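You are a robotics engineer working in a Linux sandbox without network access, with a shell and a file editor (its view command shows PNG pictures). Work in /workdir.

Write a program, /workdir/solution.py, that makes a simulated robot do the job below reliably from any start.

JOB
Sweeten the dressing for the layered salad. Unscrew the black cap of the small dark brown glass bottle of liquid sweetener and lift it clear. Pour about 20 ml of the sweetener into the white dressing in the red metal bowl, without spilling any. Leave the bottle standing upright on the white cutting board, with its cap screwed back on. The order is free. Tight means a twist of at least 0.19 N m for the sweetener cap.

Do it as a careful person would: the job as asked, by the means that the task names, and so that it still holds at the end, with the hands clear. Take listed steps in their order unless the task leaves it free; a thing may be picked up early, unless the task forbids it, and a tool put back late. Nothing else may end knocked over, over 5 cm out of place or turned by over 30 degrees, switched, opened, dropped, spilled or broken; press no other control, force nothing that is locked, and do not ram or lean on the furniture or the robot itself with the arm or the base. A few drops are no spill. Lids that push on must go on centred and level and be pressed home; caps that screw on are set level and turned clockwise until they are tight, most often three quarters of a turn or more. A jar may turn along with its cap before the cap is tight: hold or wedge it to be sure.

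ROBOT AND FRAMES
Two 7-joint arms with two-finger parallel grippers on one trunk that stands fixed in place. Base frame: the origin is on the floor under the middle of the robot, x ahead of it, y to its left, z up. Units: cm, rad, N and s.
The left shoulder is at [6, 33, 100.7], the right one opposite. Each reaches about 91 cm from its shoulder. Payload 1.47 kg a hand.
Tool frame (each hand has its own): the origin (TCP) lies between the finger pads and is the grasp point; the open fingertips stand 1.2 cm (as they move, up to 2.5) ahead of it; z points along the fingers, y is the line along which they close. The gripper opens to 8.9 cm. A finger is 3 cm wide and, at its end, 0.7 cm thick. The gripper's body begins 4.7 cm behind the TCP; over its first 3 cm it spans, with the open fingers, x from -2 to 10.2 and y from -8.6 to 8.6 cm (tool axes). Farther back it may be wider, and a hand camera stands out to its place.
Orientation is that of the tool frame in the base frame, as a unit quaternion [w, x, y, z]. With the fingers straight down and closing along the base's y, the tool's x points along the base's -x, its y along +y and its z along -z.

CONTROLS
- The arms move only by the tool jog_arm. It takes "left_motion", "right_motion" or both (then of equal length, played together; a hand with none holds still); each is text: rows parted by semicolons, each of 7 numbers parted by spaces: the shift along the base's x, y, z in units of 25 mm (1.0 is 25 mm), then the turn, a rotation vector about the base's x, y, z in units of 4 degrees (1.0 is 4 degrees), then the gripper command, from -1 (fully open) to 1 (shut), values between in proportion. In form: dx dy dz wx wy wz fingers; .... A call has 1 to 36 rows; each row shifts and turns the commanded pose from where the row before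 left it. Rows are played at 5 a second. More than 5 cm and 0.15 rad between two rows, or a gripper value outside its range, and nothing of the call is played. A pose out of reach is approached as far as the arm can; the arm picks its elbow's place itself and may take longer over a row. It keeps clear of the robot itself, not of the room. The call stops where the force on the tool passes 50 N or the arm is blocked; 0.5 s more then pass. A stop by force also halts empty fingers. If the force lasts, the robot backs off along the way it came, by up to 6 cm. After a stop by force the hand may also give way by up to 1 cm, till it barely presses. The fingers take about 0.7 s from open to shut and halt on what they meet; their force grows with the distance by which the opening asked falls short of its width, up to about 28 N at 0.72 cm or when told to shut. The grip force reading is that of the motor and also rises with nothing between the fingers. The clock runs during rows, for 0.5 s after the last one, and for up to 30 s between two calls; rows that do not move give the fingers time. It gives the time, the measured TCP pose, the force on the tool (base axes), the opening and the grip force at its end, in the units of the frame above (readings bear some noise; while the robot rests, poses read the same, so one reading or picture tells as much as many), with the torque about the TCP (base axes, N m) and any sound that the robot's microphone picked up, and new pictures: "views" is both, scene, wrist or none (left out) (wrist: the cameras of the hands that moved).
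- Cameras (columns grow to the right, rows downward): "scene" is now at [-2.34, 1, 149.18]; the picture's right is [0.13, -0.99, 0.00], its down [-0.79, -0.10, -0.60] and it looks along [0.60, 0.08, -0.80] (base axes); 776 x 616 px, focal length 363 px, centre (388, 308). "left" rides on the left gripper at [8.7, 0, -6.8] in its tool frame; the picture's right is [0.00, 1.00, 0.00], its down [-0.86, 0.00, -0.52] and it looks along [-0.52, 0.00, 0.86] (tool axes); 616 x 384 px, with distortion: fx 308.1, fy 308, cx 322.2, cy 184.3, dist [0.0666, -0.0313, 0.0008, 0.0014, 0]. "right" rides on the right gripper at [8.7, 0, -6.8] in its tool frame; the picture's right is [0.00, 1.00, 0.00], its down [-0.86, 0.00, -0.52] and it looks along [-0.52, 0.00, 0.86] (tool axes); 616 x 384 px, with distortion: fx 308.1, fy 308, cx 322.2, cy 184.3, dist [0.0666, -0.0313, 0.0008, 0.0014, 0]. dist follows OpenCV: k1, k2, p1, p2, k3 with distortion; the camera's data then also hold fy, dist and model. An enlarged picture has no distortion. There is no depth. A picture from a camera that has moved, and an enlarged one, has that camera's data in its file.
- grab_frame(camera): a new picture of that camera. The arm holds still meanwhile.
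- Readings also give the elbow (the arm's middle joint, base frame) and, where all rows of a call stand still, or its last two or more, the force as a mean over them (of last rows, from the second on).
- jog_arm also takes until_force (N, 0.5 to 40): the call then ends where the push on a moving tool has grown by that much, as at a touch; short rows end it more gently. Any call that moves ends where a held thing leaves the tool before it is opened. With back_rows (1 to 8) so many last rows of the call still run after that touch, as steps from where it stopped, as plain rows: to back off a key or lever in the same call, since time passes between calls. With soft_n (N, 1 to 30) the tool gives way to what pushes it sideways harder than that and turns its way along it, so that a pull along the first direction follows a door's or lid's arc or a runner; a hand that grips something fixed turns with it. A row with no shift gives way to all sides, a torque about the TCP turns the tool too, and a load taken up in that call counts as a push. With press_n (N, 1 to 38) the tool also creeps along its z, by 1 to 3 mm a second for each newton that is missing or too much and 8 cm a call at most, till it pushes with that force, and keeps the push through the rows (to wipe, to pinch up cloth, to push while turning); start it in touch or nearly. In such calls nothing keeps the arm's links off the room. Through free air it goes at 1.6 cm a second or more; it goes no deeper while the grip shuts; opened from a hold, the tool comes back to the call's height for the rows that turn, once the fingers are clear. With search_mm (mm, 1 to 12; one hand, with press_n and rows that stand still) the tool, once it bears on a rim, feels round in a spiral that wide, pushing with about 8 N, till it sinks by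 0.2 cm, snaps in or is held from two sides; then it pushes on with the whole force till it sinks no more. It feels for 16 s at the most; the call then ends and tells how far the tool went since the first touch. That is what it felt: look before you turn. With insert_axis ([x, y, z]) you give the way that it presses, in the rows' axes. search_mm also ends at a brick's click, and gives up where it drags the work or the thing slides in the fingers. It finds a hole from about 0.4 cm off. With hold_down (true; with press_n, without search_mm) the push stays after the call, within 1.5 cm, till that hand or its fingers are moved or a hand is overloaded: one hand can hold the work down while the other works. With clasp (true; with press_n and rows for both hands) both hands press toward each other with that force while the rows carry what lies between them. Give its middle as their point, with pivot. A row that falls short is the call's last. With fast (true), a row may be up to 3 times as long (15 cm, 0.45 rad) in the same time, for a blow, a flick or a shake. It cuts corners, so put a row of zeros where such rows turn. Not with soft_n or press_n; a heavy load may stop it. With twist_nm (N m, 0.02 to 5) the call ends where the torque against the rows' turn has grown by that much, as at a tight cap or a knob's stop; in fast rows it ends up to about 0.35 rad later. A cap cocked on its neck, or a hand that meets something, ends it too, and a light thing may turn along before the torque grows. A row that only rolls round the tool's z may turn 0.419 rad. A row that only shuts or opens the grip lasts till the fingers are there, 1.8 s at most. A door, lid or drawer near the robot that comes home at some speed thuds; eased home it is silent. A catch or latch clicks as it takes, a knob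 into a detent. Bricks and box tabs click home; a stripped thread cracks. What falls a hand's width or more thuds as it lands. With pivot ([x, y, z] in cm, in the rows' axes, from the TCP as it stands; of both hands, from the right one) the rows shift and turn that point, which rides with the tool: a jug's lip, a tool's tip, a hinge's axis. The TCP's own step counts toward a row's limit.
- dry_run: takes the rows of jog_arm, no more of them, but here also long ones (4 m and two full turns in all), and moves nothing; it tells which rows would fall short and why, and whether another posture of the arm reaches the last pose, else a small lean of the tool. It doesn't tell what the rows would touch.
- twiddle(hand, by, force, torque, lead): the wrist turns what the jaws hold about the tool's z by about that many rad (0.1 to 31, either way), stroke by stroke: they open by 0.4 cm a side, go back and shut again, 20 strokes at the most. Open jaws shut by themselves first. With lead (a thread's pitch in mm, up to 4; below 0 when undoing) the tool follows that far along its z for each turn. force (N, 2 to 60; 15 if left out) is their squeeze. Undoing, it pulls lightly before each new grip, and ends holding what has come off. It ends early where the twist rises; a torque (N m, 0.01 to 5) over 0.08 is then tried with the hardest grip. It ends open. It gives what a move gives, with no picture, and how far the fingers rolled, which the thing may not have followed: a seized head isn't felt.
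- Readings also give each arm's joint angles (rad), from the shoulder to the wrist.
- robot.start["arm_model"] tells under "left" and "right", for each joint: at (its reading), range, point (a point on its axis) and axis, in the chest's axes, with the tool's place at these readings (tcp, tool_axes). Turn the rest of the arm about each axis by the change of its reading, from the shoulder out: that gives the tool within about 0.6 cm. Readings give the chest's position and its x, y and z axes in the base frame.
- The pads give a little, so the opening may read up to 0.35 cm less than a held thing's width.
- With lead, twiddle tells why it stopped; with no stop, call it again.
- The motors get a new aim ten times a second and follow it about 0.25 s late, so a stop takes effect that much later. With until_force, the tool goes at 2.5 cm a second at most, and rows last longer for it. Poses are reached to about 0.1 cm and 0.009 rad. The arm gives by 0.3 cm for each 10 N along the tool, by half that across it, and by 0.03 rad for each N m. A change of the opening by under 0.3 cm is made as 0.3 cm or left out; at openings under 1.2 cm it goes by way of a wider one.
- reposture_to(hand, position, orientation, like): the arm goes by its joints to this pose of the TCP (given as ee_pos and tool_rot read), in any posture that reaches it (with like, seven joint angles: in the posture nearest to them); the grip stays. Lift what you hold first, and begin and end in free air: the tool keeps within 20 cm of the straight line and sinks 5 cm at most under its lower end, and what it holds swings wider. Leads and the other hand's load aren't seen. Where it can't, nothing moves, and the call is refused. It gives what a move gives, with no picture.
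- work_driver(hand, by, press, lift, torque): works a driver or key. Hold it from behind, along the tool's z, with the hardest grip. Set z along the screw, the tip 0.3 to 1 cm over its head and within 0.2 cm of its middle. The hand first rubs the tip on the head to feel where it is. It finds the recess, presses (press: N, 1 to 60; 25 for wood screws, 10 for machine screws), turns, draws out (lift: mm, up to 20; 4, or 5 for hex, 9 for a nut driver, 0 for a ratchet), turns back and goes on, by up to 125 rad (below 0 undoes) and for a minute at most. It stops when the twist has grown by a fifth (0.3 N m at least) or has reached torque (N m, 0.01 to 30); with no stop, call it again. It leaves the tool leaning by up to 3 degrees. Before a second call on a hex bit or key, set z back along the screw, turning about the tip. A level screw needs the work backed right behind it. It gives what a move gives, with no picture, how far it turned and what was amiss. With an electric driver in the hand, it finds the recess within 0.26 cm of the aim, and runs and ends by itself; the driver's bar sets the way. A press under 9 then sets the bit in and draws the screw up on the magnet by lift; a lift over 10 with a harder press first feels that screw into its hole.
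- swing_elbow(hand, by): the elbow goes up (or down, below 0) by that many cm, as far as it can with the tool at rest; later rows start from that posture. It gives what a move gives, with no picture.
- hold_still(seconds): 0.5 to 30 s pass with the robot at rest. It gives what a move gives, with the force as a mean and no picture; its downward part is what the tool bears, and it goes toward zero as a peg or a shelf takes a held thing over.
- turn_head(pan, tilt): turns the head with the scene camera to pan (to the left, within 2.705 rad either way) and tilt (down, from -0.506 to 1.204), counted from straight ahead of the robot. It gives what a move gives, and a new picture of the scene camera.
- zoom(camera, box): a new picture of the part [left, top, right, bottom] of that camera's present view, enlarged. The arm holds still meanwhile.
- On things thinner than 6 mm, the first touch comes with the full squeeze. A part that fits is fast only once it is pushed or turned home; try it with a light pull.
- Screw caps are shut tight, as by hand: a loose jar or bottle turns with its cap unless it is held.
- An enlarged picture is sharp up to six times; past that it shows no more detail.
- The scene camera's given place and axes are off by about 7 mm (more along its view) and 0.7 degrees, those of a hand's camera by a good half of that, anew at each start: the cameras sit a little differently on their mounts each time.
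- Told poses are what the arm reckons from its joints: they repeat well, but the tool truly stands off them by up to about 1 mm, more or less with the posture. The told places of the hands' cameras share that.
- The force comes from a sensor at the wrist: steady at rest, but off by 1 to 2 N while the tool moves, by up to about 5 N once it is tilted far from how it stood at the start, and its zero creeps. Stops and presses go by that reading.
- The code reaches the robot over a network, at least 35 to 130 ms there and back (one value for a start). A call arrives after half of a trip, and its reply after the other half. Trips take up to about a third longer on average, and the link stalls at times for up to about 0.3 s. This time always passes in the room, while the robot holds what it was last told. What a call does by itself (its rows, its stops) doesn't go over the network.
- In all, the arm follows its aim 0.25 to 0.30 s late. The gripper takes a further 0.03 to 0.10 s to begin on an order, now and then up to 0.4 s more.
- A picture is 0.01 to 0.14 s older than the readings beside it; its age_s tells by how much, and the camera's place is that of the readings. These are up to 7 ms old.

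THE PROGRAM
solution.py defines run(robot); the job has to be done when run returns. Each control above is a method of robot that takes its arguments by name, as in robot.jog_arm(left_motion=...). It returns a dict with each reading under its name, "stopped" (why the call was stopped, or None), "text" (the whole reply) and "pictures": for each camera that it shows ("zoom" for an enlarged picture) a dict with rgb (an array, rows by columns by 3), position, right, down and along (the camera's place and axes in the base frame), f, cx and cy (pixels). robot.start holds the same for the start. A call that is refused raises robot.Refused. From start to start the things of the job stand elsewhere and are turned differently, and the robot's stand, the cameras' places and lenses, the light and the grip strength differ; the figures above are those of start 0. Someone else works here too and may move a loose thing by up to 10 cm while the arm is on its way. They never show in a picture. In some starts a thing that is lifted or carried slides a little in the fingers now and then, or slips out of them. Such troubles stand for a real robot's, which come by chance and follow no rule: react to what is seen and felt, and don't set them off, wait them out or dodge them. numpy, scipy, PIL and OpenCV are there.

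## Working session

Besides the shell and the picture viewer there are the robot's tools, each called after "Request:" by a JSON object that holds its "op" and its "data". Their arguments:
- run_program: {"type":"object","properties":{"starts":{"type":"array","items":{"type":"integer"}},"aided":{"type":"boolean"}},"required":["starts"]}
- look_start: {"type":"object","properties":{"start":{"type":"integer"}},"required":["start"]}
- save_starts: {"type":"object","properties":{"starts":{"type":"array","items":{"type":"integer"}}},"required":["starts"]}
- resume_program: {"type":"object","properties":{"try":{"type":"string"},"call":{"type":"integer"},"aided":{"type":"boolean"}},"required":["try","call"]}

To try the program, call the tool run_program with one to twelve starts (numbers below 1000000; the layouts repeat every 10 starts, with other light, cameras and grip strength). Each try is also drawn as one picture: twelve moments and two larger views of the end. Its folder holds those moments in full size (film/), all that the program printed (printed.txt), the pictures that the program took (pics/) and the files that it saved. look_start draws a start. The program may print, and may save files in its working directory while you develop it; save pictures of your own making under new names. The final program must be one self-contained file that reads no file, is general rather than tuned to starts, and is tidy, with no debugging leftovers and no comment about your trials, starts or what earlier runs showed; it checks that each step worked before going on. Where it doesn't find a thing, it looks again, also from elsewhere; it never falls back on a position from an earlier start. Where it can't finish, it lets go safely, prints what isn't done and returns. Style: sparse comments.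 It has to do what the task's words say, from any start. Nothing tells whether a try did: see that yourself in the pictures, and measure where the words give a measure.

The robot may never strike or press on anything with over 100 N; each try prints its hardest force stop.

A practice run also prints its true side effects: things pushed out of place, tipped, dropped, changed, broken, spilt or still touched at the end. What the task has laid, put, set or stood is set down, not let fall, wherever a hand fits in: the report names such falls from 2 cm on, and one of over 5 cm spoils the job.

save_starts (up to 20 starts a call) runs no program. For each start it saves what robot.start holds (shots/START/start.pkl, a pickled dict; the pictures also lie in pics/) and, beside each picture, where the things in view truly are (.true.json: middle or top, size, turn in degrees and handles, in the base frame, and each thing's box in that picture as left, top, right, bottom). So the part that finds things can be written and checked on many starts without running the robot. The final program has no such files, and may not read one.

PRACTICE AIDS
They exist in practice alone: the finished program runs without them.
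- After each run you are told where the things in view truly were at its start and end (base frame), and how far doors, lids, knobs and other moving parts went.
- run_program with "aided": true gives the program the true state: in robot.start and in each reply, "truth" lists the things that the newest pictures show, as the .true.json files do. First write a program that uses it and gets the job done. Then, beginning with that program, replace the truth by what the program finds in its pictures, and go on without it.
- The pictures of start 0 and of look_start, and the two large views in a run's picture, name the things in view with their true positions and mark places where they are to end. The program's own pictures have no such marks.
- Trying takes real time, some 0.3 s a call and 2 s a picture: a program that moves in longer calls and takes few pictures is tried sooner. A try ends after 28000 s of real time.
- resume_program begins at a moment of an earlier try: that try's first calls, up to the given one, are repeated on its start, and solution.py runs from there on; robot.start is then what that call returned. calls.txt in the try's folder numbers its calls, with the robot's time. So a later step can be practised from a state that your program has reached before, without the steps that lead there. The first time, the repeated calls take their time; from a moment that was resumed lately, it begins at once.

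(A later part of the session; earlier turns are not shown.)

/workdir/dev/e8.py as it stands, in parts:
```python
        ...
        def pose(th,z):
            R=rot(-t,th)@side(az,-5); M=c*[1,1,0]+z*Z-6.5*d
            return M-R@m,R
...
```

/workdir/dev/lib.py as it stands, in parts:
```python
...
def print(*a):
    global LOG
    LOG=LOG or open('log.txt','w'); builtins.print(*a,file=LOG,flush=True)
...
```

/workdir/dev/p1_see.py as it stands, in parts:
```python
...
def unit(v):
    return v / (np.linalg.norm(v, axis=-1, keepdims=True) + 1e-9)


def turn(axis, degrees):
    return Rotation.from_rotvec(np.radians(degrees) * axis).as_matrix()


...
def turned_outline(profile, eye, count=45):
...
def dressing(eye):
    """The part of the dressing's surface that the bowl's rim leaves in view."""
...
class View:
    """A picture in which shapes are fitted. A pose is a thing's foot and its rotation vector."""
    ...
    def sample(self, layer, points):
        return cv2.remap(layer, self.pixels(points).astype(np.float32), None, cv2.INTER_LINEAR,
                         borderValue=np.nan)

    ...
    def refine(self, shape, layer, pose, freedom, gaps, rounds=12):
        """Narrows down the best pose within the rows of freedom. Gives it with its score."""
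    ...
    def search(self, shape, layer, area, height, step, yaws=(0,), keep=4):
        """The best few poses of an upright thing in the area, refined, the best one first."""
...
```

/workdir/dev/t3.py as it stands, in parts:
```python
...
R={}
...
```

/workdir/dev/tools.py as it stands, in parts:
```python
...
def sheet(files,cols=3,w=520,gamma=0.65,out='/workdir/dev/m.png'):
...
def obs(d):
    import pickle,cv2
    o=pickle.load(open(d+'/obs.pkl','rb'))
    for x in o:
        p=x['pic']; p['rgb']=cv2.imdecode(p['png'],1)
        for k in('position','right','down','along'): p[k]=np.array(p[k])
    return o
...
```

View /workdir/start0/pics/000_scene.png

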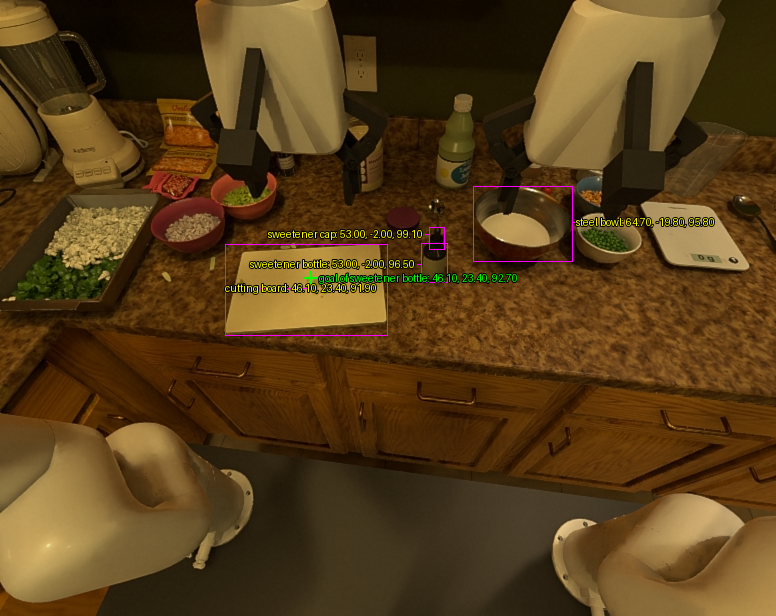

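```bash
cd /workdir; cat dev/e9.py; ls runs; ls runs/015_start20; cat runs/015_start20/log.txt; cat runs/015_start20/calls.txt | cut -c1-160 | head -90
```

```text
def head(r): return r['text'].split('time_s')[0][:300].replace('\n',' ')+' // '+r['text'].split('head pan, tilt')[1].split(']',1)[1].replace('\n',' ')[:120]
def run(robot):
    b=Bot(robot); b.g['left']=b.g['right']=1.
    b.call('grab_frame',camera='right')
    def st(tag):
        B,C=b.truth('sweetener bottle'),b.truth('sweetener cap')
        print(tag,b.p('left'),'w',b.last['left_width'],'F',b.last['left_force'],'T',b.last['left_torque'],'gap',(np.array(C['centre'])-B['centre']).round(2),C['yaw'],C['tilt'],B['yaw'],B['tilt'],'j7 %.1f'%b.last['left_joint angles'][6],b.R('left')[:2,2].round(3))
    st('start'); p=b.p('left')
    for k in range(1,22):
        b.move(left=(p-0.3*k/24*Z,topdown(-42-15*k)),n=2,kw=dict(twist_nm=0.3)); st('%d'%(15*k))
        if abs(b.last['left_torque'][2])>.4: break
002_start0
003_start0
003_start1
003_start2
004_start0
004_start1
004_start2
004_start3
004_start4
004_start5
004_start6
004_start7
004_start8
004_start9
005_start0
006_start0
007_start0
008_start0
008_start10
008_start3
008_start7
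009_start0
010_start10
011_start10
012_start0
012_start8
013_start8
014_start8
015_start20
015_start21
015_start22
015_start23
015_start24
015_start25
015_start26
015_start27
015_start28
015_start29
016_start21
017_start21
calls.txt
film
film.png
log.txt
obs.pkl
pics
printed.txt
solution.py
hover    t=7 | l w4.99 f0 [ 2.  -0.  14.9] y0 t0
grip     t=14 | l w2.75 f28 [ 1.  -0.   3.1] y0 t0
lift     t=15 | l w2.75 f28 [ 1.  -0.   3.1] y0 t0
work     t=18 | l w2.75 f28 [ 1.  -0.   3.2] y0 t1
[-0.005, -0.948, 0.094, 3.0, -0.895, -0.63, 0.834]
pre      t=25 | l w2.75 f28 [ 0.9 -0.1  3.2] y0 t0 | r w8.90 f0 [ 1.  -0.2  9.1] y0 t0
rgrip    t=31 | l w2.75 f28 [ 0.9 -0.1  3.2] y0 t1 | r w4.80 f28 [ 1.3 -0.   0.4] y0 t1
regrip   t=37 | l w2.75 f28 [ 0.1 -0.1  3.4] y-1 t0 | r w4.80 f27 [ 1.2 -0.   0.5] y-1 t0
STOP twiddle it has come off its thread and is still held
 //  fingers rolled: -5.428 strokes: 3 stopped: it has come off its thread and is still held [1.218, -0.112, -0.564, 1.592, -0.054, 1.644, 2.192]
off      t=54 | l w2.72 f28 [-0.1 -0.   3.5] y-49 t0 | r w4.77 f27 [ 1.3 -0.   0.4] y-1 t0
lifted   t=56 | l w2.72 f28 [-0.2 -0.   3.5] y-49 t0 | r w4.77 f27 [ 1.2 -0.   0.4] y-1 t0
[1.147, 0.087, -0.602, 1.11, 0.056, 1.96, 2.972]
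ref      t=58 | l w2.72 f28 [-0.  -0.   3.5] y1 t1 | r w4.77 f27 [ 1.3 -0.   0.4] y-1 t0
bowl [ 64.7 -19.8  95.8] az 12.67341546288793
away     t=63 | r w4.74 f26 [ 1.  -0.   0.3] y-3 t1
over     t=66 | r w4.74 f27 [ 0.6 -0.1  0.2] y-38 t2
[-0.609, 0.201, 0.681, 2.337, -0.202, -0.998, -0.002]
bowl [ 64.7 -19.8  95.8] az 12.67341546288793
t45      t=69 | r w4.74 f26 [ 0.7 -0.   0.2] y-28 t45
bowl [ 64.7 -19.8  95.8] az 12.67341546288793
t68      t=71 | r w4.74 f26 [ 0.8 -0.1  0.3] y-11 t68
t86      t=82 | r w4.74 f26 [ 0.7 -0.   0.2] y10 t86
[-0.407, 0.284, 0.342, 2.335, -0.452, -1.042, -1.361]
up       t=88 | r w4.74 f26 [ 0.2 -0.1  0.1] y-39 t3
back     t=95 | l w2.72 f28 [ 0.  -0.1  3.5] y1 t1 | r w4.74 f26 [ 0.  -0.   0.1] y-3 t3
err [ -0.1  -0.2 -13.6]
STOP jog_arm stopped in row 9 (left hand): the force on the tool changed by as much as was asked; the commanded pose now lies on the row's line, as far along as the tool got
SHORT left [ 41.9   8.1 115.7] [ 41.98   8.15 121.76] 
in       t=98 | l w2.72 f27 [ 0.  -0.1  3.5] y1 t1 | r w4.74 f27 [0.1 0.  0. ] y-3 t3
STOP jog_arm stopped in row 3 (left hand): the force on the tool changed by as much as was asked; the commanded pose now lies on the row's line, as far along as the tool got
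SHORT left [ 41.9   8.1 112.9] [ 42.     8.16 121.64] 
touch    t=99 | l w2.72 f28 [-0.  -0.   3.4] y1 t1 | r w4.74 f26 [-0.  0.  0.] y-3 t3
gap [ 0.2  0.3 10.6] [ 42.     8.16 121.64]
seat     t=120 | l w2.72 f28 [-0.  -0.1  3.5] y1 t2 | r w4.74 f26 [0. 0. 0.] y-3 t3
gap [-0.2  0.   3.9] [ 41.63   7.8  114.88]
STOP twiddle the twist at the wrist rose to the torque asked for
 //  fingers rolled: 5.463 strokes: 4 stopped: the twist at the wrist rose to the torque asked for [0.778, -0.086, -0.145, 1.634, -0.028, 1.614, 0.532]
tight    t=146 | l w4.13 f0 [-0.1  0.   3.7] y42 t1 | r w4.74 f26 [0.1 0.  0. ] y-4 t1
gap [0.  0.  2.6] [ 41.89   7.71 113.95]
hand     t=154 | l w2.75 f28 [0.1 0.  3.6] y42 t1
above    t=159 | l w2.75 f28 [ 0.1 -0.1  3.7] y42 t1
STOP jog_arm stopped in row 6 (left hand): the force on the tool changed by as much as was asked; the commanded pose now lies on the row's line, as far along as the tool got
SHORT left [ 46.1  23.4 102. ] [ 46.1   23.36 103.77] 
set      t=162 | l w2.75 f28 [ 0.1 -0.   3.7] y42 t1
[ 46.1   23.36 103.77]
gap [0.  0.  2.6] [ 28.97  41.99 120.97]
1 2.4 s jog_arm
2 3.6 s turn_head
3 3.8 s zoom
4 6.9 s jog_arm
5 7.0 s grab_frame
6 8.5 s jog_arm
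7 8.6 s grab_frame
8 9.5 s jog_arm
9 12.2 s jog_arm
10 14.0 s jog_arm
11 14.1 s grab_frame
12 15.3 s jog_arm
13 18.0 s jog_arm
14 18.1 s grab_frame
15 23.0 s reposture_to
16 25.3 s jog_arm
17 25.4 s grab_frame
18 29.6 s jog_arm
19 31.4 s jog_arm
20 31.5 s grab_frame
21 33.2 s jog_arm
22 34.8 s jog_arm
23 34.9 s grab_frame
24 36.8 s jog_arm
25 54.5 s twiddle
26 56.3 s jog_arm
27 58.4 s jog_arm
28 58.5 s grab_frame
29 58.6 s grab_frame
30 58.7 s zoom
31 58.8 s grab_frame
32 60.7 s jog_arm
33 62.6 s jog_arm
34 65.7 s jog_arm
35 65.9 s grab_frame
36 66.0 s grab_frame
37 68.7 s jog_arm
38 68.8 s grab_frame
39 68.9 s grab_frame
40 71.2 s jog_arm
41 72.2 s jog_arm
42 72.3 s zoom
43 72.4 s zoom
44 73.5 s jog_arm
45 73.6 s zoom
46 73.7 s zoom
47 74.8 s jog_arm
48 74.9 s zoom
49 75.0 s zoom
50 76.0 s jog_arm
51 76.1 s zoom
52 76.2 s zoom
53 77.3 s jog_arm
54 77.4 s zoom
55 77.5 s zoom
56 78.6 s jog_arm
57 78.7 s zoom
58 78.8 s zoom
59 82.4 s hold_still
60 82.5 s grab_frame
61 85.0 s jog_arm
62 87.6 s jog_arm
63 90.7 s jog_arm
64 92.3 s jog_arm
65 94.2 s jog_arm
66 95.0 s jog_arm
67 95.1 s grab_frame
68 95.2 s grab_frame
69 95.3 s zoom
70 97.7 s jog_arm
71 99.0 s jog_arm
72 120.2 s jog_arm
73 146.3 s twiddle
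74 150.6 s jog_arm
75 150.7 s grab_frame
76 150.8 s grab_frame
77 152.7 s jog_arm
78 154.5 s jog_arm
79 155.9 s jog_arm
80 156.0 s grab_frame
81 156.2 s grab_frame
82 158.6 s jog_arm
83 158.7 s grab_frame
84 158.9 s grab_frame
85 159.9 s jog_arm
86 161.8 s jog_arm
87 163.7 s jog_arm
88 165.3 s jog_arm
89 165.5 s grab_frame
90 168.0 s jog_arm
```

View /workdir/runs/015_start20/film.png

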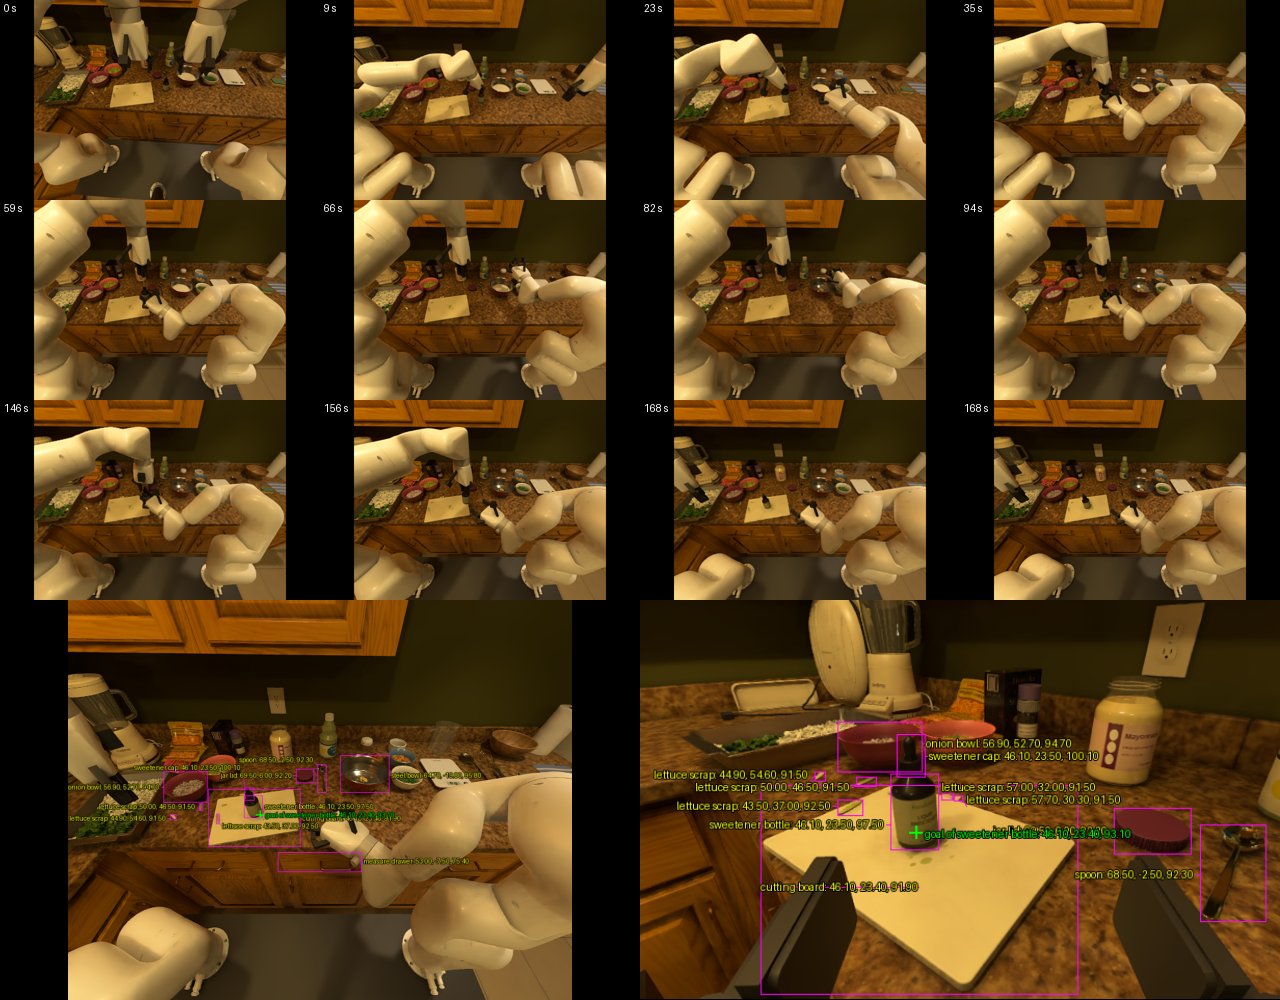

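```bash
cd /workdir; cat runs/017_start21/log.txt | cut -c1-200; cat runs/015_start20/printed.txt; cat > dev/v1.py <<'E'
from tools import *
o=obs('../runs/015_start20')
print([(x['tag']) for x in o])
g=lambda t,k=0:[x for x in o if x['tag']==t][k]['pic']['rgb']
sheet([g('hover'),g('near'),g('work'),g('pre'),g('regrip'),g('ref',0),g('ref',1),g('back',1),g('t45',0),g('t86'),g('tight',1),g('end',0)],3,520)
E
cd dev; python v1.py
```

```text
start [ 41.87   7.73 114.26] w 2.66 F [0.9, 0.3, 1.4] T [0.0, 0.0, -0.01] gap [-0.1  0.   2.9] 7.0 1 -3.0 1 j7 3.1 [0.008 0.01 ]
15 [ 41.91   7.76 114.15] w 2.66 F [0.2, 0.3, -0.2] T [0.27, -0.23, 0.03] gap [-0.1 -0.1  2.9] -8.0 1 -3.0 1 j7 2.8 [0.    0.004]
30 [ 41.86   7.74 114.17] w 2.66 F [1.7, 2.3, -2.3] T [0.41, -0.35, 0.04] gap [0.  0.  2.9] -22.0 1 -3.0 1 j7 2.6 [ 0.002 -0.001]
45 [ 41.9    7.76 114.23] w 2.66 F [1.6, 1.6, -4.4] T [0.3, -0.33, 0.07] gap [0.  0.  2.9] -38.0 0 -3.0 1 j7 2.3 [0.001 0.004]
60 [ 41.94   7.71 114.21] w 2.66 F [1.8, 2.5, -4.4] T [0.24, -0.31, 0.04] gap [-0.1  0.   2.9] -53.0 0 -3.0 1 j7 2.0 [-0.    -0.003]
75 [ 41.86   7.78 114.21] w 2.66 F [2.8, 1.4, -3.9] T [0.13, -0.43, 0.13] gap [-0.1 -0.1  2.9] -68.0 0 -3.0 1 j7 1.8 [-0.006 -0.006]
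90 [ 41.86   7.72 114.22] w 2.66 F [2.5, 1.3, -4.0] T [0.02, -0.24, 0.04] gap [-0.1  0.   2.9] -83.0 1 -3.0 1 j7 1.5 [-0.002 -0.001]
STOP jog_arm stopped in row 2 (left hand): the torque grew by the amount asked; the commanded pose is now the measured one
105 [ 41.83   7.65 114.1 ] w 2.66 F [0.4, 1.0, -2.1] T [0.17, -0.19, -0.05] gap [-0.1  0.   2.8] -91.0 1 -4.0 1 j7 1.4 [-0.004 -0.006]
STOP jog_arm stopped in row 2 (left hand): the torque grew by the amount asked; the commanded pose is now the measured one
120 [ 41.86   7.66 114.09] w 2.66 F [0.1, -0.4, -1.9] T [0.18, -0.16, -0.06] gap [0.  0.  2.8] -98.0 1 -4.0 1 j7 1.2 [-0.008 -0.002]
STOP jog_arm stopped in row 2 (left hand): the torque grew by the amount asked; the commanded pose is now the measured one
135 [ 41.8    7.7  114.05] w 2.66 F [-0.8, -0.1, -1.7] T [0.25, -0.09, -0.13] gap [-0.1 -0.1  2.8] -125.0 2 -5.0 2 j7 0.8 [-0.006  0.002]
STOP jog_arm stopped in row 2 (left hand): the torque grew by the amount asked; the commanded pose is now the measured one
150 [ 41.87   7.74 114.08] w 2.66 F [-1.0, 0.6, -2.2] T [0.24, -0.25, -0.07] gap [-0.1  0.   2.8] -142.0 2 -5.0 2 j7 0.5 [-0.013  0.009]
STOP jog_arm stopped in row 2 (left hand): the torque grew by the amount asked; the commanded pose is now the measured one
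165 [ 41.88   7.77 114.06] w 2.66 F [-0.2, 0.2, -1.6] T [0.21, -0.2, -0.03] gap [-0.1  0.   2.7] -144.0 2 -5.0 2 j7 0.4 [-0.011  0.007]
STOP jog_arm stopped in row 2 (left hand): the torque grew by the amount asked; the commanded pose is now the measured one
180 [ 41.87   7.75 114.1 ] w 2.66 F [-0.6, 0.8, -2.2] T [0.25, -0.25, -0.1] gap [0.  0.  2.8] -172.0 2 -6.0 2 j7 -0.0 [-0.002  0.013]
STOP jog_arm stopped in row 2 (left hand): the torque grew by the amount asked; the commanded pose is now the measured one
195 [ 41.92   7.78 114.  ] w 2.66 F [-0.1, 0.2, -2.1] T [0.23, -0.28, -0.04] gap [-0.1  0.   2.7] -174.0 2 -6.0 2 j7 -0.1 [-0.     0.011]
STOP jog_arm stopped in row 2 (left hand): the torque grew by the amount asked; the commanded pose is now the measured one
210 [ 41.89   7.8  114.03] w 2.66 F [0.4, 1.0, -1.1] T [0.0, -0.11, -0.14] gap [-0.1  0.   2.7] 160.0 2 -6.0 2 j7 -0.5 [0.007 0.007]
STOP jog_arm stopped in row 2 (left hand): the torque grew by the amount asked; the commanded pose is now the measured one
225 [ 41.97   7.81 114.03] w 2.66 F [-0.4, 0.5, -1.3] T [-0.03, -0.2, -0.11] gap [-0.1  0.   2.7] 155.0 1 -7.0 1 j7 -0.6 [0.003 0.008]
240 [ 41.99   7.8  114.07] w 2.74 F [1.5, 2.0, -1.4] T [0.15, -0.43, 0.12] gap [0.  0.1 2.7] 127.0 1 -7.0 1 j7 -1.1 [0.007 0.001]
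STOP jog_arm stopped in row 2 (left hand): the torque grew by the amount asked; the commanded pose is now the measured one
255 [ 41.92   7.7  113.99] w 2.74 F [-0.2, 0.8, -2.1] T [0.08, -0.3, 0.04] gap [0.  0.  2.7] 112.0 1 -7.0 1 j7 -1.4 [ 0.007 -0.   ]
STOP jog_arm stopped in row 2 (left hand): the torque grew by the amount asked; the commanded pose is now the measured one
270 [ 41.96   7.68 114.02] w 2.66 F [-0.4, 0.6, -1.3] T [-0.09, -0.16, -0.22] gap [0.  0.  2.7] 110.0 1 -7.0 1 j7 -1.4 [ 0.003 -0.01 ]
STOP jog_arm stopped in row 2 (left hand): the torque grew by the amount asked; the commanded pose is now the measured one
285 [ 41.98   7.68 114.01] w 2.66 F [-0.8, 0.7, -0.4] T [-0.07, -0.21, -0.26] gap [0.  0.  2.7] 107.0 1 -7.0 1 j7 -1.5 [ 0.004 -0.011]
STOP jog_arm stopped in row 2 (left hand): the torque grew by the amount asked; the commanded pose is now the measured one
300 [ 42.02   7.68 114.02] w 2.66 F [-1.4, 1.6, -0.5] T [-0.05, -0.24, -0.29] gap [0.  0.  2.7] 102.0 0 -8.0 1 j7 -1.6 [ 0.001 -0.011]
['park', 'parkz', 'hover', 'near', 'grip', 'work', 'pre', 'rgrip', 'regrip', 'ref', 'ref', 'refz', 'bowl', 'over', 'over', 't45', 't45', 'p76', 'q76', 'p78', 'q78', 'p80', 'q80', 'p82', 'q82', 'p84', 'q84', 'p86', 'q86', 't86', 'back', 'back', 'backz', 'tight', 'tight', 'board', 'board', 'above', 'above', 'end', 'end']
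```

View /workdir/dev/m.png

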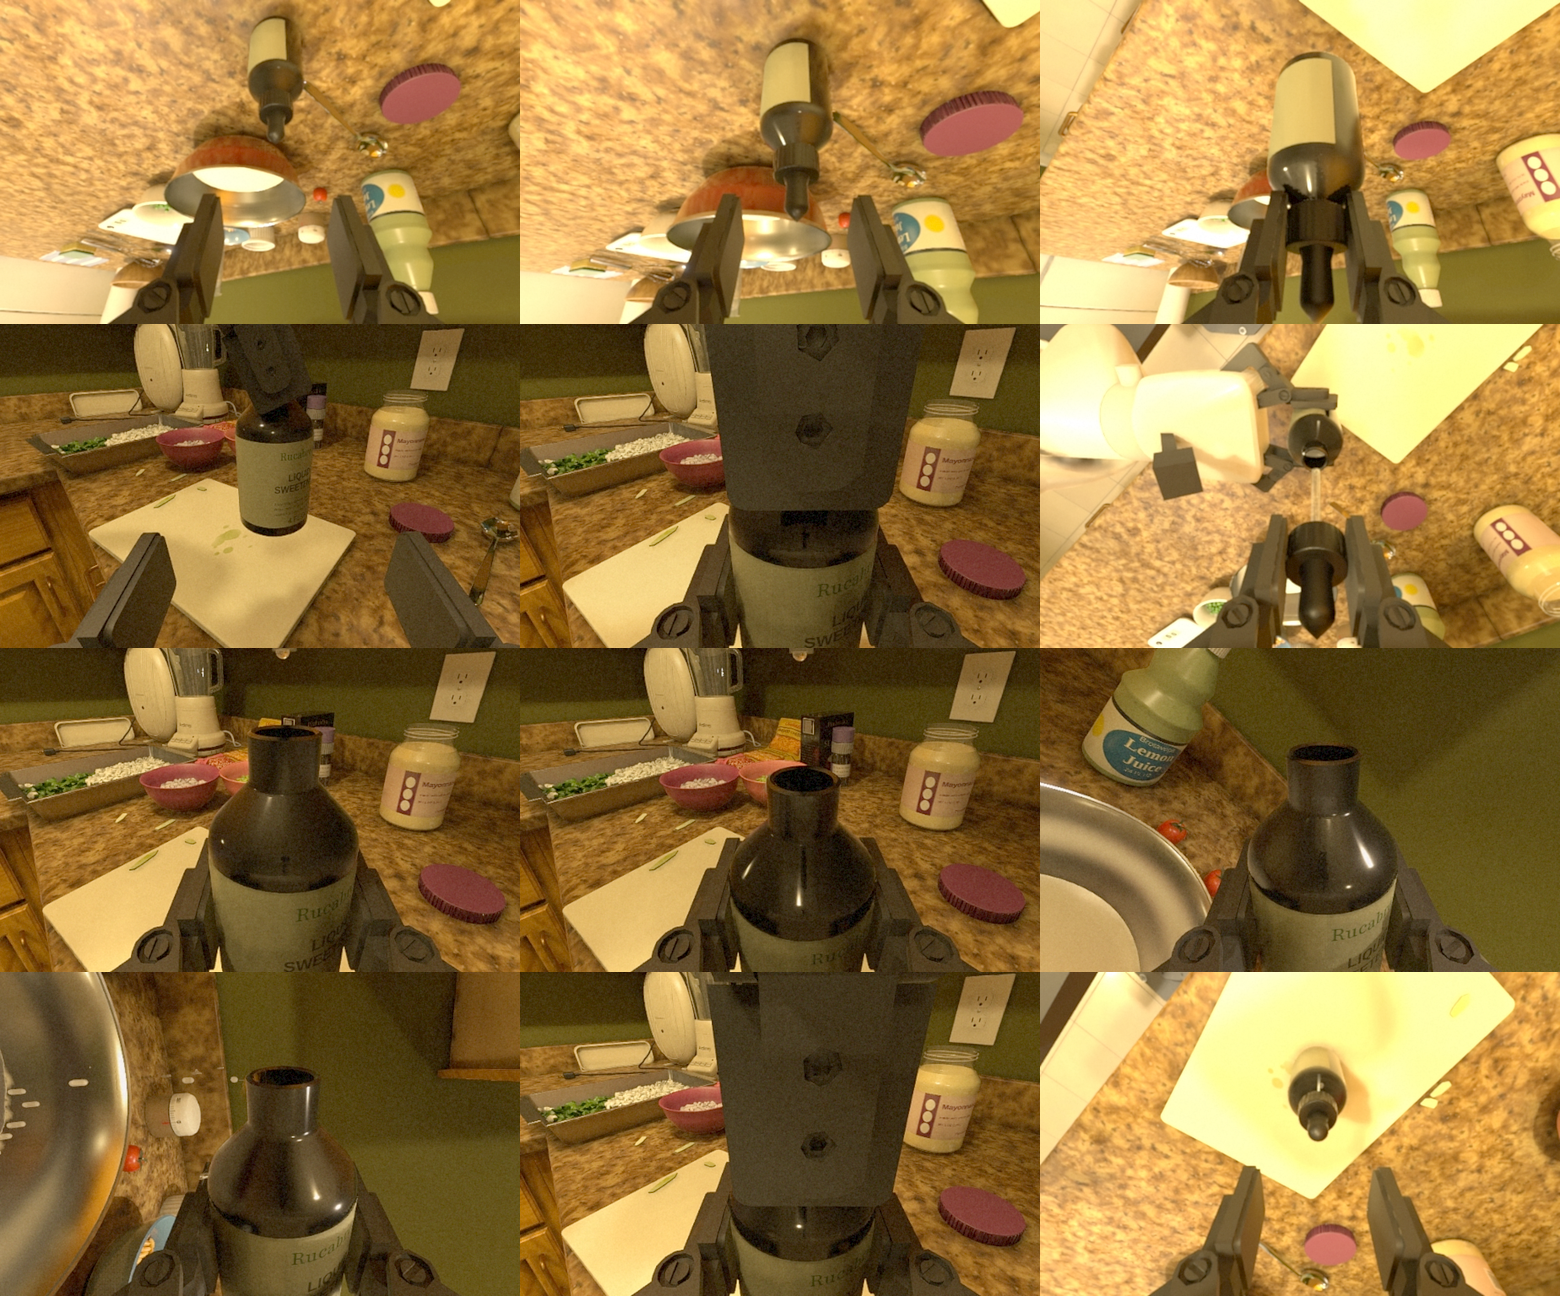

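```bash
cd /workdir/dev; cat lev.py; python lev.py | head -40; cat e6.py | head -60
```

```text
from lib import *
from builtins import print
from scipy.ndimage import map_coordinates,gaussian_filter
np.set_printoptions(precision=2,suppress=True,linewidth=170)
O=pickle.load(open('../runs/009_start0/obs.pkl','rb'))
C=np.array([64.7,-19.8])
def edge(pic,angs,z,r0,span):
    g=gaussian_filter(pic['rgb'].astype(float).mean(2),1.2)
    out=[]
    for a in angs:
        rr=np.linspace(r0-span,r0+span,401)
        P=np.c_[C[0]+rr*np.cos(a),C[1]+rr*np.sin(a),np.full(401,z)]
        u=project(pic,P); v=map_coordinates(np.log(g+5),[u[:,1],u[:,0]],order=1,cval=np.nan)
        d=np.nan_to_num(np.gradient(v)); out.append(rr[d.argmin()])
    return np.array(out)
A=np.radians(np.arange(-10,75,7))
for o in O:
    e=edge(o['zoom'],A,95.,6.9,.7); print(o['tag'],e,e.mean().round(3))
A=np.radians(np.arange(-70,45,10))
for o in O:
    if 'scene' in o:
        e=edge(o['scene'],A,95.,6.4,1.2); print(o['tag'],e,e.mean().round(3))
0 [6.95 6.96 6.96 6.93 6.95 6.95 6.96 6.98 7.01 7.01 7.03 7.07 7.12] 6.991
79 [6.95 6.94 6.96 6.92 6.93 6.93 6.94 6.96 6.99 6.98 7.01 7.05 7.11] 6.974
82 [6.98 6.96 6.95 6.93 6.94 6.95 6.95 6.97 7.01 7.03 7.06 7.1  7.08] 6.992
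84 [7.08 7.07 7.05 7.07 7.03 7.01 7.06 7.01 7.14 7.16 6.88 6.89 6.95] 7.032
86 [6.9  6.95 6.87 6.81 6.79 6.8  6.83 6.84 6.83 6.95 6.88 6.99 6.99] 6.879
88 [6.85 6.92 6.86 6.81 6.75 6.8  6.81 6.8  6.8  6.93 6.91 6.92 6.99] 6.859
91 [6.88 6.93 6.85 6.77 6.76 6.81 6.82 6.79 6.8  6.92 6.88 6.92 7.01] 6.858
99 [6.87 6.93 6.84 6.82 6.77 6.82 6.84 6.82 6.79 6.92 6.88 6.93 6.98] 6.862
0 [5.7  5.43 5.22 5.2  7.36 7.29 7.16 5.25 5.21 5.41 5.61 5.88] 5.893
91 [5.43 5.2  7.53 5.87 6.3  6.81 7.54 7.06 5.21 5.2  5.37 5.69] 6.101
def head(r): return r['text'].split('time_s')[0][:400].replace('\n',' ')
def run(robot):
    b=Bot(robot)
    C=np.array(b.truth('steel bowl')['centre']); board=b.truth('cutting board')['centre']
    S=np.array([board[0]+27.5,board[1]-84.6,0])
    def rim(P,z):
        az=np.degrees(np.arctan2(P[1]+33,P[0]-6)); R=topdown(az,18)@rot(Z,90)
        return np.array([P[0],P[1],z])-9.7*(rot(Z,az)@X),R
    p,R=rim(C,99.3)
    b.move(left=([30,25,125],None))
    b.move(right=(p-9*R[:,2],R,g_of(4)))
    b.move(right=(p,R),step=1,kw=dict(until_force=8)); b.grip('right',1); b.show('rim',['right'])
    b.move(right=rim(C,108),step=.7,kw=dict(views='scene')); print(b.truth('steel bowl'))
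    b.move(right=rim([58,-40],108),step=1,turn=1); b.move(right=rim(S,108),step=1,turn=1)
    b.move(right=rim(S,101.1),step=.5); b.grip('right',g_of(4)); p,R=rim(S,101.1); b.move(right=(p-9*R[:,2],R),step=1)
    b.move(right=([45,-40,120],None))
    b.call('turn_head',pan=-0.3,tilt=0.75); print(b.truth('steel bowl'))
    B=np.array(b.truth('sweetener bottle')['centre'])
    W=np.array([42,8,0.]); RS=side(48,-5); a=RS[:,2]
    b.move(left=([B[0],B[1],109],topdown(0),g_of(5)))
    r=b.call('reposture_to',hand='right',position=[38,-14,116],orientation=R2quat(side(30,5)),like=[0.5,-0.1,0.2,2.9,0,-1.3,0]); b.grip('right',-1)
    B=np.array(b.truth('sweetener bottle')['centre']); 
    b.move(left=([B[0],B[1],109],topdown(0)))
    b.move(left=([B[0],B[1],102.4],None),step=1,kw=dict(until_force=6))
    b.grip('left',1); b.show('grip')
    b.move(left=([B[0],B[1],106],None),step=1)
    b.move(left=(W+115*Z,topdown(138-180)),step=2)
    G=W+108.5*Z
    b.move(right=(G-11*a,RS))
    b.move(right=(G-0.*a,RS),step=1,kw=dict(until_force=5)); b.show('in')
    b.grip('right',1); b.show('grip')
    r=b.call('twiddle',hand='left',by=-10,force=28,lead=-3); print(head(r)); b.show('tw')
    b.move(left=(b.p('left')+9*Z,None),step=1,kw=dict(views='scene')); b.show('off'); print(b.truth('steel bowl'))
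```

```bash
cd /workdir/dev; cat > vol.py <<'E'
import numpy as np
prof=np.array([(0.3,2.2),(6.53,2.2),(7.1,2.16),(7.4,2.0),(7.8,1.63),(8.2,1.3),(8.63,.85),(10.1,.85)])
x,y,h=np.mgrid[-2.4:2.4:.05,-2.4:2.4:.05,0.3:10.1:.05].reshape(3,-1)
k=np.hypot(x,y)<np.interp(h,*prof.T); x,h=x[k],h[k]; print(len(x)*.05**3)
T=np.arange(40,112,2.); V=[]
for t in np.radians(T):
    V.append(((h*np.cos(t)-x*np.sin(t))<(10.1*np.cos(t)-.85*np.sin(t))).sum()*.05**3)
V=np.array(V)
for t,v in zip(T,V): print(t,round(v,1),round(np.interp(-(v-20),-V,T)-t,1))
E
python vol.py; grep -h "" ../runs/008_start*/log.txt ../runs/009_start0/log.txt 2>/dev/null | head -30 | cut -c1-180
```

```text
119.25950000000003
40.0 117.7 28.8
42.0 117.6 26.9
44.0 117.4 25.0
46.0 116.9 23.2
48.0 116.3 21.5
50.0 115.6 19.9
52.0 114.7 18.3
54.0 113.6 16.8
56.0 112.4 15.3
58.0 110.9 13.9
60.0 109.3 12.5
62.0 107.4 11.1
64.0 105.1 9.9
66.0 102.4 8.7
68.0 99.3 7.7
70.0 95.4 6.8
72.0 90.7 6.2
74.0 84.9 5.8
76.0 78.3 5.7
78.0 71.4 5.6
80.0 64.3 5.6
82.0 57.2 5.7
84.0 50.0 6.0
86.0 43.0 6.0
88.0 36.0 6.4
90.0 30.2 6.8
92.0 23.0 9.8
94.0 17.1 16.0
96.0 11.8 14.0
98.0 7.4 12.0
100.0 4.6 10.0
102.0 2.8 8.0
104.0 1.7 6.0
106.0 0.9 4.0
108.0 0.5 2.0
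110.0 0.2 0.0
wgrip t=8 | r [52.32, -2.41, 102.43] w2.73 f28 F[-0.5, -0.1, -0.4] | bottle [53.0, -2.0, 96.5] y0.0 t0 | cap [53.0, -2.0, 99.1] y0.0 t0
STOP jog_arm stopped in row 8 (right hand): the force on the tool changed by as much as was asked; the commanded pose now lies on the row's line, as far along as the tool got
SHORT right [ 70.4 -61.3 102.5] [ 70.38 -61.33 104.28] 
wset t=22 | r [70.38, -61.33, 104.28] w2.73 f28 F[0.3, -0.7, -1.1] | bottle [71.1, -61.7, 98.3] y-57.0 t0 | cap [71.1, -61.7, 100.9] y-57.0 t0
wgrip t=8 | r [52.39, -2.3, 102.4] w2.71 f28 F[0.1, 0.2, -0.3] | bottle [53.0, -1.9, 96.5] y0.0 t0 | cap [53.0, -1.9, 99.1] y0.0 t0
STOP jog_arm stopped in row 7 (right hand): the force on the tool changed by as much as was asked; the commanded pose now lies on the row's line, as far along as the tool got
SHORT right [ 70.4 -61.3 102.5] [ 70.42 -61.33 104.3 ] 
wset t=22 | r [70.42, -61.33, 104.3] w2.71 f28 F[-0.1, 0.0, 0.2] | bottle [71.0, -61.6, 98.3] y-57.0 t0 | cap [71.0, -61.6, 100.9] y-57.0 t0
wgrip t=8 | r [47.47, 2.49, 102.44] w2.77 f28 F[-0.8, 0.4, -0.3] | bottle [48.0, 3.0, 96.5] y0.0 t0 | cap [48.0, 3.0, 99.1] y0.0 t0
STOP jog_arm stopped in row 7 (right hand): the force on the tool changed by as much as was asked; the commanded pose now lies on the row's line, as far along as the tool got
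SHORT right [ 65.4 -56.3 102.5] [ 65.39 -56.34 104.21] 
wset t=22 | r [65.39, -56.34, 104.21] w2.77 f28 F[-0.7, 0.3, -0.2] | bottle [66.1, -56.6, 98.3] y-62.0 t1 | cap [66.1, -56.6, 100.9] y-62.0 t1
wgrip t=9 | r [47.45, -2.39, 102.43] w2.75 f28 F[-0.2, -0.1, 0.5] | bottle [48.0, -2.0, 96.5] y0.0 t0 | cap [48.0, -2.0, 99.1] y0.0 t0
STOP jog_arm stopped in row 8 (right hand): the force on the tool changed by as much as was asked; the commanded pose now lies on the row's line, as far along as the tool got
SHORT right [ 65.4 -61.3 102.5] [ 65.44 -61.26 104.29] 
wset t=22 | r [65.44, -61.26, 104.29] w2.75 f28 F[-0.1, -0.7, 0.1] | bottle [66.1, -61.6, 98.3] y-62.0 t0 | cap [66.0, -61.6, 100.9] y-62.0 t0
obs0 t=62 | r [62.7, -27.13, 106.43] w4.84 f28 F[0.3, -0.2, -2.8] | bottle [63.2, -26.2, 106.9] y-52.0 t54 | cap [41.8, 8.0, 121.6] y-90.0 t0
at79 t=71 | r [62.7, -27.23, 106.91] w4.84 f26 F[0.0, -0.6, -2.9] | bottle [63.3, -26.2, 106.9] y-26.0 t79 | cap [41.8, 8.0, 121.6] y-90.0 t0
obs79 t=77 | r [62.69, -27.06, 106.53] w4.84 f27 F[-0.1, -0.3, -3.0] | bottle [63.3, -26.1, 106.9] y-48.0 t55 | cap [41.8, 8.0, 121.5] y-90.0 t0
at82 t=86 | r [62.64, -27.18, 106.96] w4.84 f26 F[0.4, -0.4, -3.0] | bottle [63.2, -26.2, 106.9] y-23.0 t82 | cap [41.8, 8.0, 121.5] y-90.0 t0
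obs82 t=92 | r [62.69, -27.08, 106.48] w4.84 f27 F[0.1, -0.7, -3.1] | bottle [63.3, -26.2, 106.9] y-48.0 t55 | cap [41.8, 8.0, 121.5] y-90.0 t0
at84 t=101 | r [62.71, -27.25, 107.05] w4.84 f27 F[0.1, -0.4, -3.1] | bottle [63.3, -26.3, 106.9] y-20.0 t84 | cap [41.8, 8.0, 121.5] y-90.0 t0
obs84 t=107 | r [62.66, -27.06, 106.45] w4.84 f27 F[-0.2, -0.3, -2.7] | bottle [63.2, -26.1, 106.9] y-48.0 t55 | cap [41.8, 8.0, 121.5] y-90.0 t0
at86 t=116 | r [62.79, -27.19, 107.06] w4.84 f26 F[0.2, -0.8, -2.9] | bottle [63.4, -26.2, 106.9] y-18.0 t86 | cap [41.8, 8.0, 121.5] y-90.0 t0
obs86 t=123 | r [62.75, -27.04, 106.52] w4.84 f27 F[-0.1, -0.4, -3.2] | bottle [63.3, -26.1, 106.9] y-48.0 t55 | cap [41.8, 8.0, 121.5] y-90.0 t0
at88 t=133 | r [62.69, -27.23, 106.99] w4.84 f26 F[0.0, -0.8, -3.1] | bottle [63.3, -26.2, 106.8] y-16.0 t88 | cap [41.8, 8.0, 121.5] y-90.0 t0
obs88 t=139 | r [62.73, -27.0, 106.41] w4.80 f26 F[0.1, -0.6, -3.0] | bottle [63.3, -26.1, 106.8] y-44.0 t55 | cap [41.8, 8.0, 121.5] y-90.0 t0
at91 t=149 | r [62.7, -27.13, 107.15] w4.77 f25 F[0.2, -0.6, -3.3] | bottle [63.4, -26.2, 106.8] y-12.0 t91 | cap [41.8, 8.0, 121.5] y-90.0 t0
obs91 t=156 | r [62.67, -27.0, 106.43] w4.77 f24 F[-0.6, -0.8, -2.9] | bottle [63.3, -26.1, 106.8] y-42.0 t55 | cap [41.8, 8.0, 121.5] y-90.0 t0
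obs99 t=180 | r [62.77, -27.06, 106.52] w4.77 f25 F[-0.4, -0.5, -3.2] | bottle [63.4, -26.1, 106.9] y-42.0 t55 | cap [41.8, 8.0, 121.6] y-90.0 t0
```

```bash
cd /workdir/dev; cat > t7.py <<'E'
exec(open('t3.py').read().split('R={}')[0])
def feats(v,pose):
    foot=pose[:3]
    edge=dressing(v.eye-foot)[0]; mid=edge.mean(0)
    inner=v.sample(v.blue,foot+mid+(edge-mid)*np.array([.2,.45,.7])[:,None,None])
    t=unit((v.eye-foot)*[1,1,0]); arc=np.array([turn(Z,a)@t for a in range(-40,41,10)])
    o,i=[np.nanmedian(v.sample(v.red-v.green,foot+np.array([s_*arc*r+h*Z for r,h in((9.6,7),(9.2,6))]))) for s_ in(1,-1)]
    return 100*np.nanmedian(np.abs(np.diff(inner,axis=1))),o-i
A=[];B=[]
for name,pic,T,what in D:
    if 'd' not in what: continue
    v=View(pic); c=np.array(T['steel bowl']['centre'][:2]); got=0
    for p,s in v.search(dressing,v.blue,WORKTOP,COUNTER,1.25,keep=8):
        f=(s,*feats(v,p)); e=np.linalg.norm(p[:2]-c)
        if e<3:
            if not got: A.append(f); got=1
            if f[2]<.4 or s<.7: print(name,np.round(f,2))
        elif e>5 and s>.45: B.append(f+(p[0],p[1]))
    if not got: print('miss',name)
A,B=np.array(A),np.array(B); np.set_printoptions(precision=2,suppress=True)
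print(len(A),len(B)); print(np.percentile(A,[0,5,50,95,100],axis=0)); print(np.percentile(B,[0,5,50,95,100],axis=0))
print(B[(B[:,1]<2.5)&(B[:,2]>.1)][:20])
E
python t7.py
cat > t8.py <<'E'
from tools import *; from p1_see import *; import glob,time
np.set_printoptions(precision=2,suppress=True)
def tilt(ax,a): return np.r_[np.cross(7*Z,ax),ax]*np.radians(a)
def shoulder(eye): return turned_outline(SHOULDER,eye)
for d in sorted(glob.glob('../runs/015*')):
    o=obs(d); g=lambda t,k=0:[x for x in o if x['tag']==t][k]; foot=lambda x:np.array(x['truth']['sweetener bottle']['centre'])-5.05*Z
    x=g('pre'); v=View(x['pic']); R=x['right'][1]; y=R[:,1]; c=foot(x)
    s=d[-2:]
    for off in(0,1.):
        p,sc=v.refine(shoulder,v.red,np.r_[np.array([42,8,104])+off*y,0,0,0],np.array([np.r_[y,0,0,0],np.r_[Z*.4,0,0,0]]),(.5,.1))
        s+=' | y %.2f z %.2f sc %.2f'%((p[:3]-c)@y,p[2]-c[2],sc)
    x=g('ref',1); v=View(x['pic']); F=np.vstack([np.eye(6)[:3]*.5,tilt(X,2),tilt(Y,2)])
    p0,s0=v.refine(open_bottle,v.red,np.r_[42,8,104.05,0,0,0],F,(.4,.04),24)
    m=lambda p:p[:3]+Rotation.from_rotvec(p[3:]).apply(MOUTH*Z)
    s+=' || ref %.2f %s'%(s0,R.T@(m(p0)-foot(x)-MOUTH*Z))
    for t in('t45','t86'):
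        v=View({**x['pic'],'rgb':g(t)['pic']['rgb']}); p,sc=v.refine(open_bottle,v.red,p0,F,(.4,.04),24); s+=' %s %.2f %s'%(t,sc,R.T@(m(p)-m(p0)))
    print(s)
E
python t8.py
```

```text
28bowl [0.59 0.32 0.16]
07start [0.62 0.3  0.47]
15start [0.62 0.45 0.68]
50 275
[[0.59 0.14 0.16]
 [0.66 0.19 0.47]
 [0.9  0.41 0.59]
 [0.96 1.24 0.69]
 [0.97 1.49 0.71]]
[[  0.45   0.26  -0.51  29.1  -45.86]
 [  0.46   0.54  -0.41  32.41 -42.73]
 [  0.6    2.05   0.02  64.83  27.53]
 [  0.93   6.36   0.24  83.07  56.85]
 [  0.94  11.18   0.4   84.86  59.31]]
[[  0.5    1.05   0.13  30.36  -8.63]
 [  0.54   1.89   0.15  83.93 -37.12]
 [  0.54   1.78   0.14  83.95 -37.14]
 [  0.53   1.34   0.4   61.61 -38.86]
 [  0.51   0.81   0.21  40.77  11.91]
 [  0.45   2.41   0.14  40.41  -5.58]
 [  0.56   1.83   0.14  81.1  -39.62]
 [  0.45   0.61   0.22  37.12  17.38]
 [  0.48   1.66   0.18  68.03 -30.55]
 [  0.47   0.93   0.21  37.17  17.34]
 [  0.57   1.82   0.15  81.11 -39.62]
 [  0.49   0.79   0.2   37.17  17.32]
 [  0.47   2.28   0.12  41.73  -5.29]
 [  0.51   0.99   0.16  30.05  -9.11]
 [  0.47   0.39   0.15  46.28  19.11]
 [  0.47   0.26   0.21  46.25  12.83]
 [  0.46   0.29   0.23  42.4   28.99]
 [  0.49   0.41   0.18  46.27  12.84]
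 [  0.54   0.75   0.11  31.1  -10.24]
 [  0.54   0.74   0.1   31.11 -10.24]]
20 | y 0.45 z 0.17 sc 0.62 | y 0.45 z 0.17 sc 0.62 || ref 0.76 [ 0.31  0.43 -0.26] t45 0.77 [-0.47 -0.03 -0.31] t86 0.53 [-0.47 -0.01 -0.3 ]
21 | y -0.20 z -0.16 sc 0.70 | y -0.20 z -0.16 sc 0.70 || ref 0.84 [-0.1  -0.14 -0.12] t45 0.82 [0.02 0.01 0.01] t86 0.57 [-0.39  0.23 -0.22]
22 | y 0.04 z 0.06 sc 0.63 | y 0.04 z 0.06 sc 0.63 || ref 0.79 [-0.14 -0.01  0.43] t45 0.67 [-0.23 -0.04 -0.2 ] t86 0.46 [-0.25 -0.02 -0.14]
23 | y 0.19 z 0.52 sc 0.76 | y 0.19 z 0.52 sc 0.76 || ref 0.74 [0.44 0.15 0.12] t45 0.71 [0.03 0.03 0.02] t86 0.30 [ 0.12 -0.03 -0.12]
24 | y -0.13 z 0.63 sc 0.51 | y -0.12 z 0.63 sc 0.51 || ref 0.76 [ 0.17 -0.16  0.86] t45 0.80 [ 0.03  0.04 -0.01] t86 0.45 [ 0.06 -0.03 -0.07]
25 | y -0.14 z 0.42 sc 0.52 | y -0.14 z 0.42 sc 0.52 || ref 0.78 [ 0.21 -0.06  0.36] t45 0.82 [ 0.02  0.03 -0.02] t86 0.48 [ 0.02  0.06 -0.02]
26 | y -0.42 z -0.36 sc 0.64 | y -0.42 z -0.36 sc 0.64 || ref 0.76 [-0.15 -0.46 -0.5 ] t45 0.82 [ 0.02  0.   -0.02] t86 0.59 [ 0.02  0.02 -0.01]
27 | y 0.14 z 0.25 sc 0.75 | y 0.13 z 0.25 sc 0.75 || ref 0.79 [ 0.27  0.12 -0.14] t45 0.73 [ 0.03  0.02 -0.  ] t86 0.34 [-0.81 -0.11  0.72]
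28 | y -0.03 z 0.28 sc 0.66 | y -0.03 z 0.28 sc 0.66 || ref 0.83 [ 0.12 -0.07  0.15] t45 0.74 [0.02 0.01 0.01] t86 0.49 [-1.87 -0.06  1.67]
29 | y -0.43 z -0.01 sc 0.62 | y -0.43 z -0.01 sc 0.62 || ref 0.73 [-0.06 -0.47 -0.11] t45 0.76 [-0.86  0.03 -0.52] t86 0.58 [-0.87  0.13 -0.41]
```

```bash
cd /workdir/dev; cat > t9.py <<'E'
from tools import *; import glob,cv2
O=[obs(d) for d in sorted(glob.glob('../runs/015*'))]
def diff(a,b):
    a,b=[cv2.GaussianBlur(x.astype(np.float32).mean(2),(0,0),2.5) for x in(a,b)]
    if a.mean()<b.mean(): a,b=b,a
    return np.abs(a-np.minimum(b*np.median(a)/np.median(b),255)).max()
def diff2(a,b):
    a,b=[x.astype(np.float32) for x in(a,b)]
    g=a.mean()/b.mean()
    d=np.minimum(a/g**.5,200)-np.minimum(b*g**.5,200)
    return np.abs(cv2.GaussianBlur(d.mean(2),(0,0),2.5)).max()
for i,o in enumerate(O):
    T={x['tag']:x['pic']['rgb'] for x in o}
    print(20+i,*['%5.1f/%5.1f '%(diff(T['p%d'%th],T['q%d'%th]),diff2(T['p%d'%th],T['q%d'%th])) for th in range(76,88,2)],T['p76'].shape)
E
python t9.py
```

```text
20  11.8/  7.1    8.1/  6.8   14.1/ 13.6  155.2/128.0  148.8/127.6  126.3/ 92.6  (385, 616, 3)
21   9.4/  9.4    4.6/  4.5   17.6/ 16.0    3.4/  3.3    4.2/  4.1  156.0/129.2  (385, 616, 3)
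22  17.3/ 12.5   23.8/ 15.8   24.7/ 20.5   14.5/ 12.7   11.5/ 10.5  153.4/136.8  (385, 616, 3)
23  33.7/ 22.1    6.8/  6.2   30.8/ 17.6  140.9/131.9  188.6/155.5  120.3/113.0  (385, 616, 3)
24   4.4/  4.4    2.5/  2.5   10.2/  9.6    4.6/  2.9    5.1/  3.3  198.8/159.5  (385, 616, 3)
25  16.7/  4.0   22.3/  5.3   15.9/  9.6   14.2/ 13.4    5.8/  3.8  133.3/126.9  (385, 616, 3)
26  20.8/ 19.3    4.0/  4.0   12.1/ 11.9   10.5/  9.0    3.6/  3.6  133.6/122.6  (385, 616, 3)
27  17.1/ 11.4    7.3/  6.6   14.7/ 14.1   17.0/ 13.7    4.9/  3.3  170.5/138.8  (385, 616, 3)
28  15.2/ 15.1    4.2/  4.2   11.0/  7.0   25.2/ 23.9  152.4/133.3   97.6/ 93.5  (385, 616, 3)
29   7.2/  7.0    9.5/  7.5   15.0/ 13.7  169.4/137.1  152.9/130.2   85.2/ 84.5  (385, 616, 3)
```

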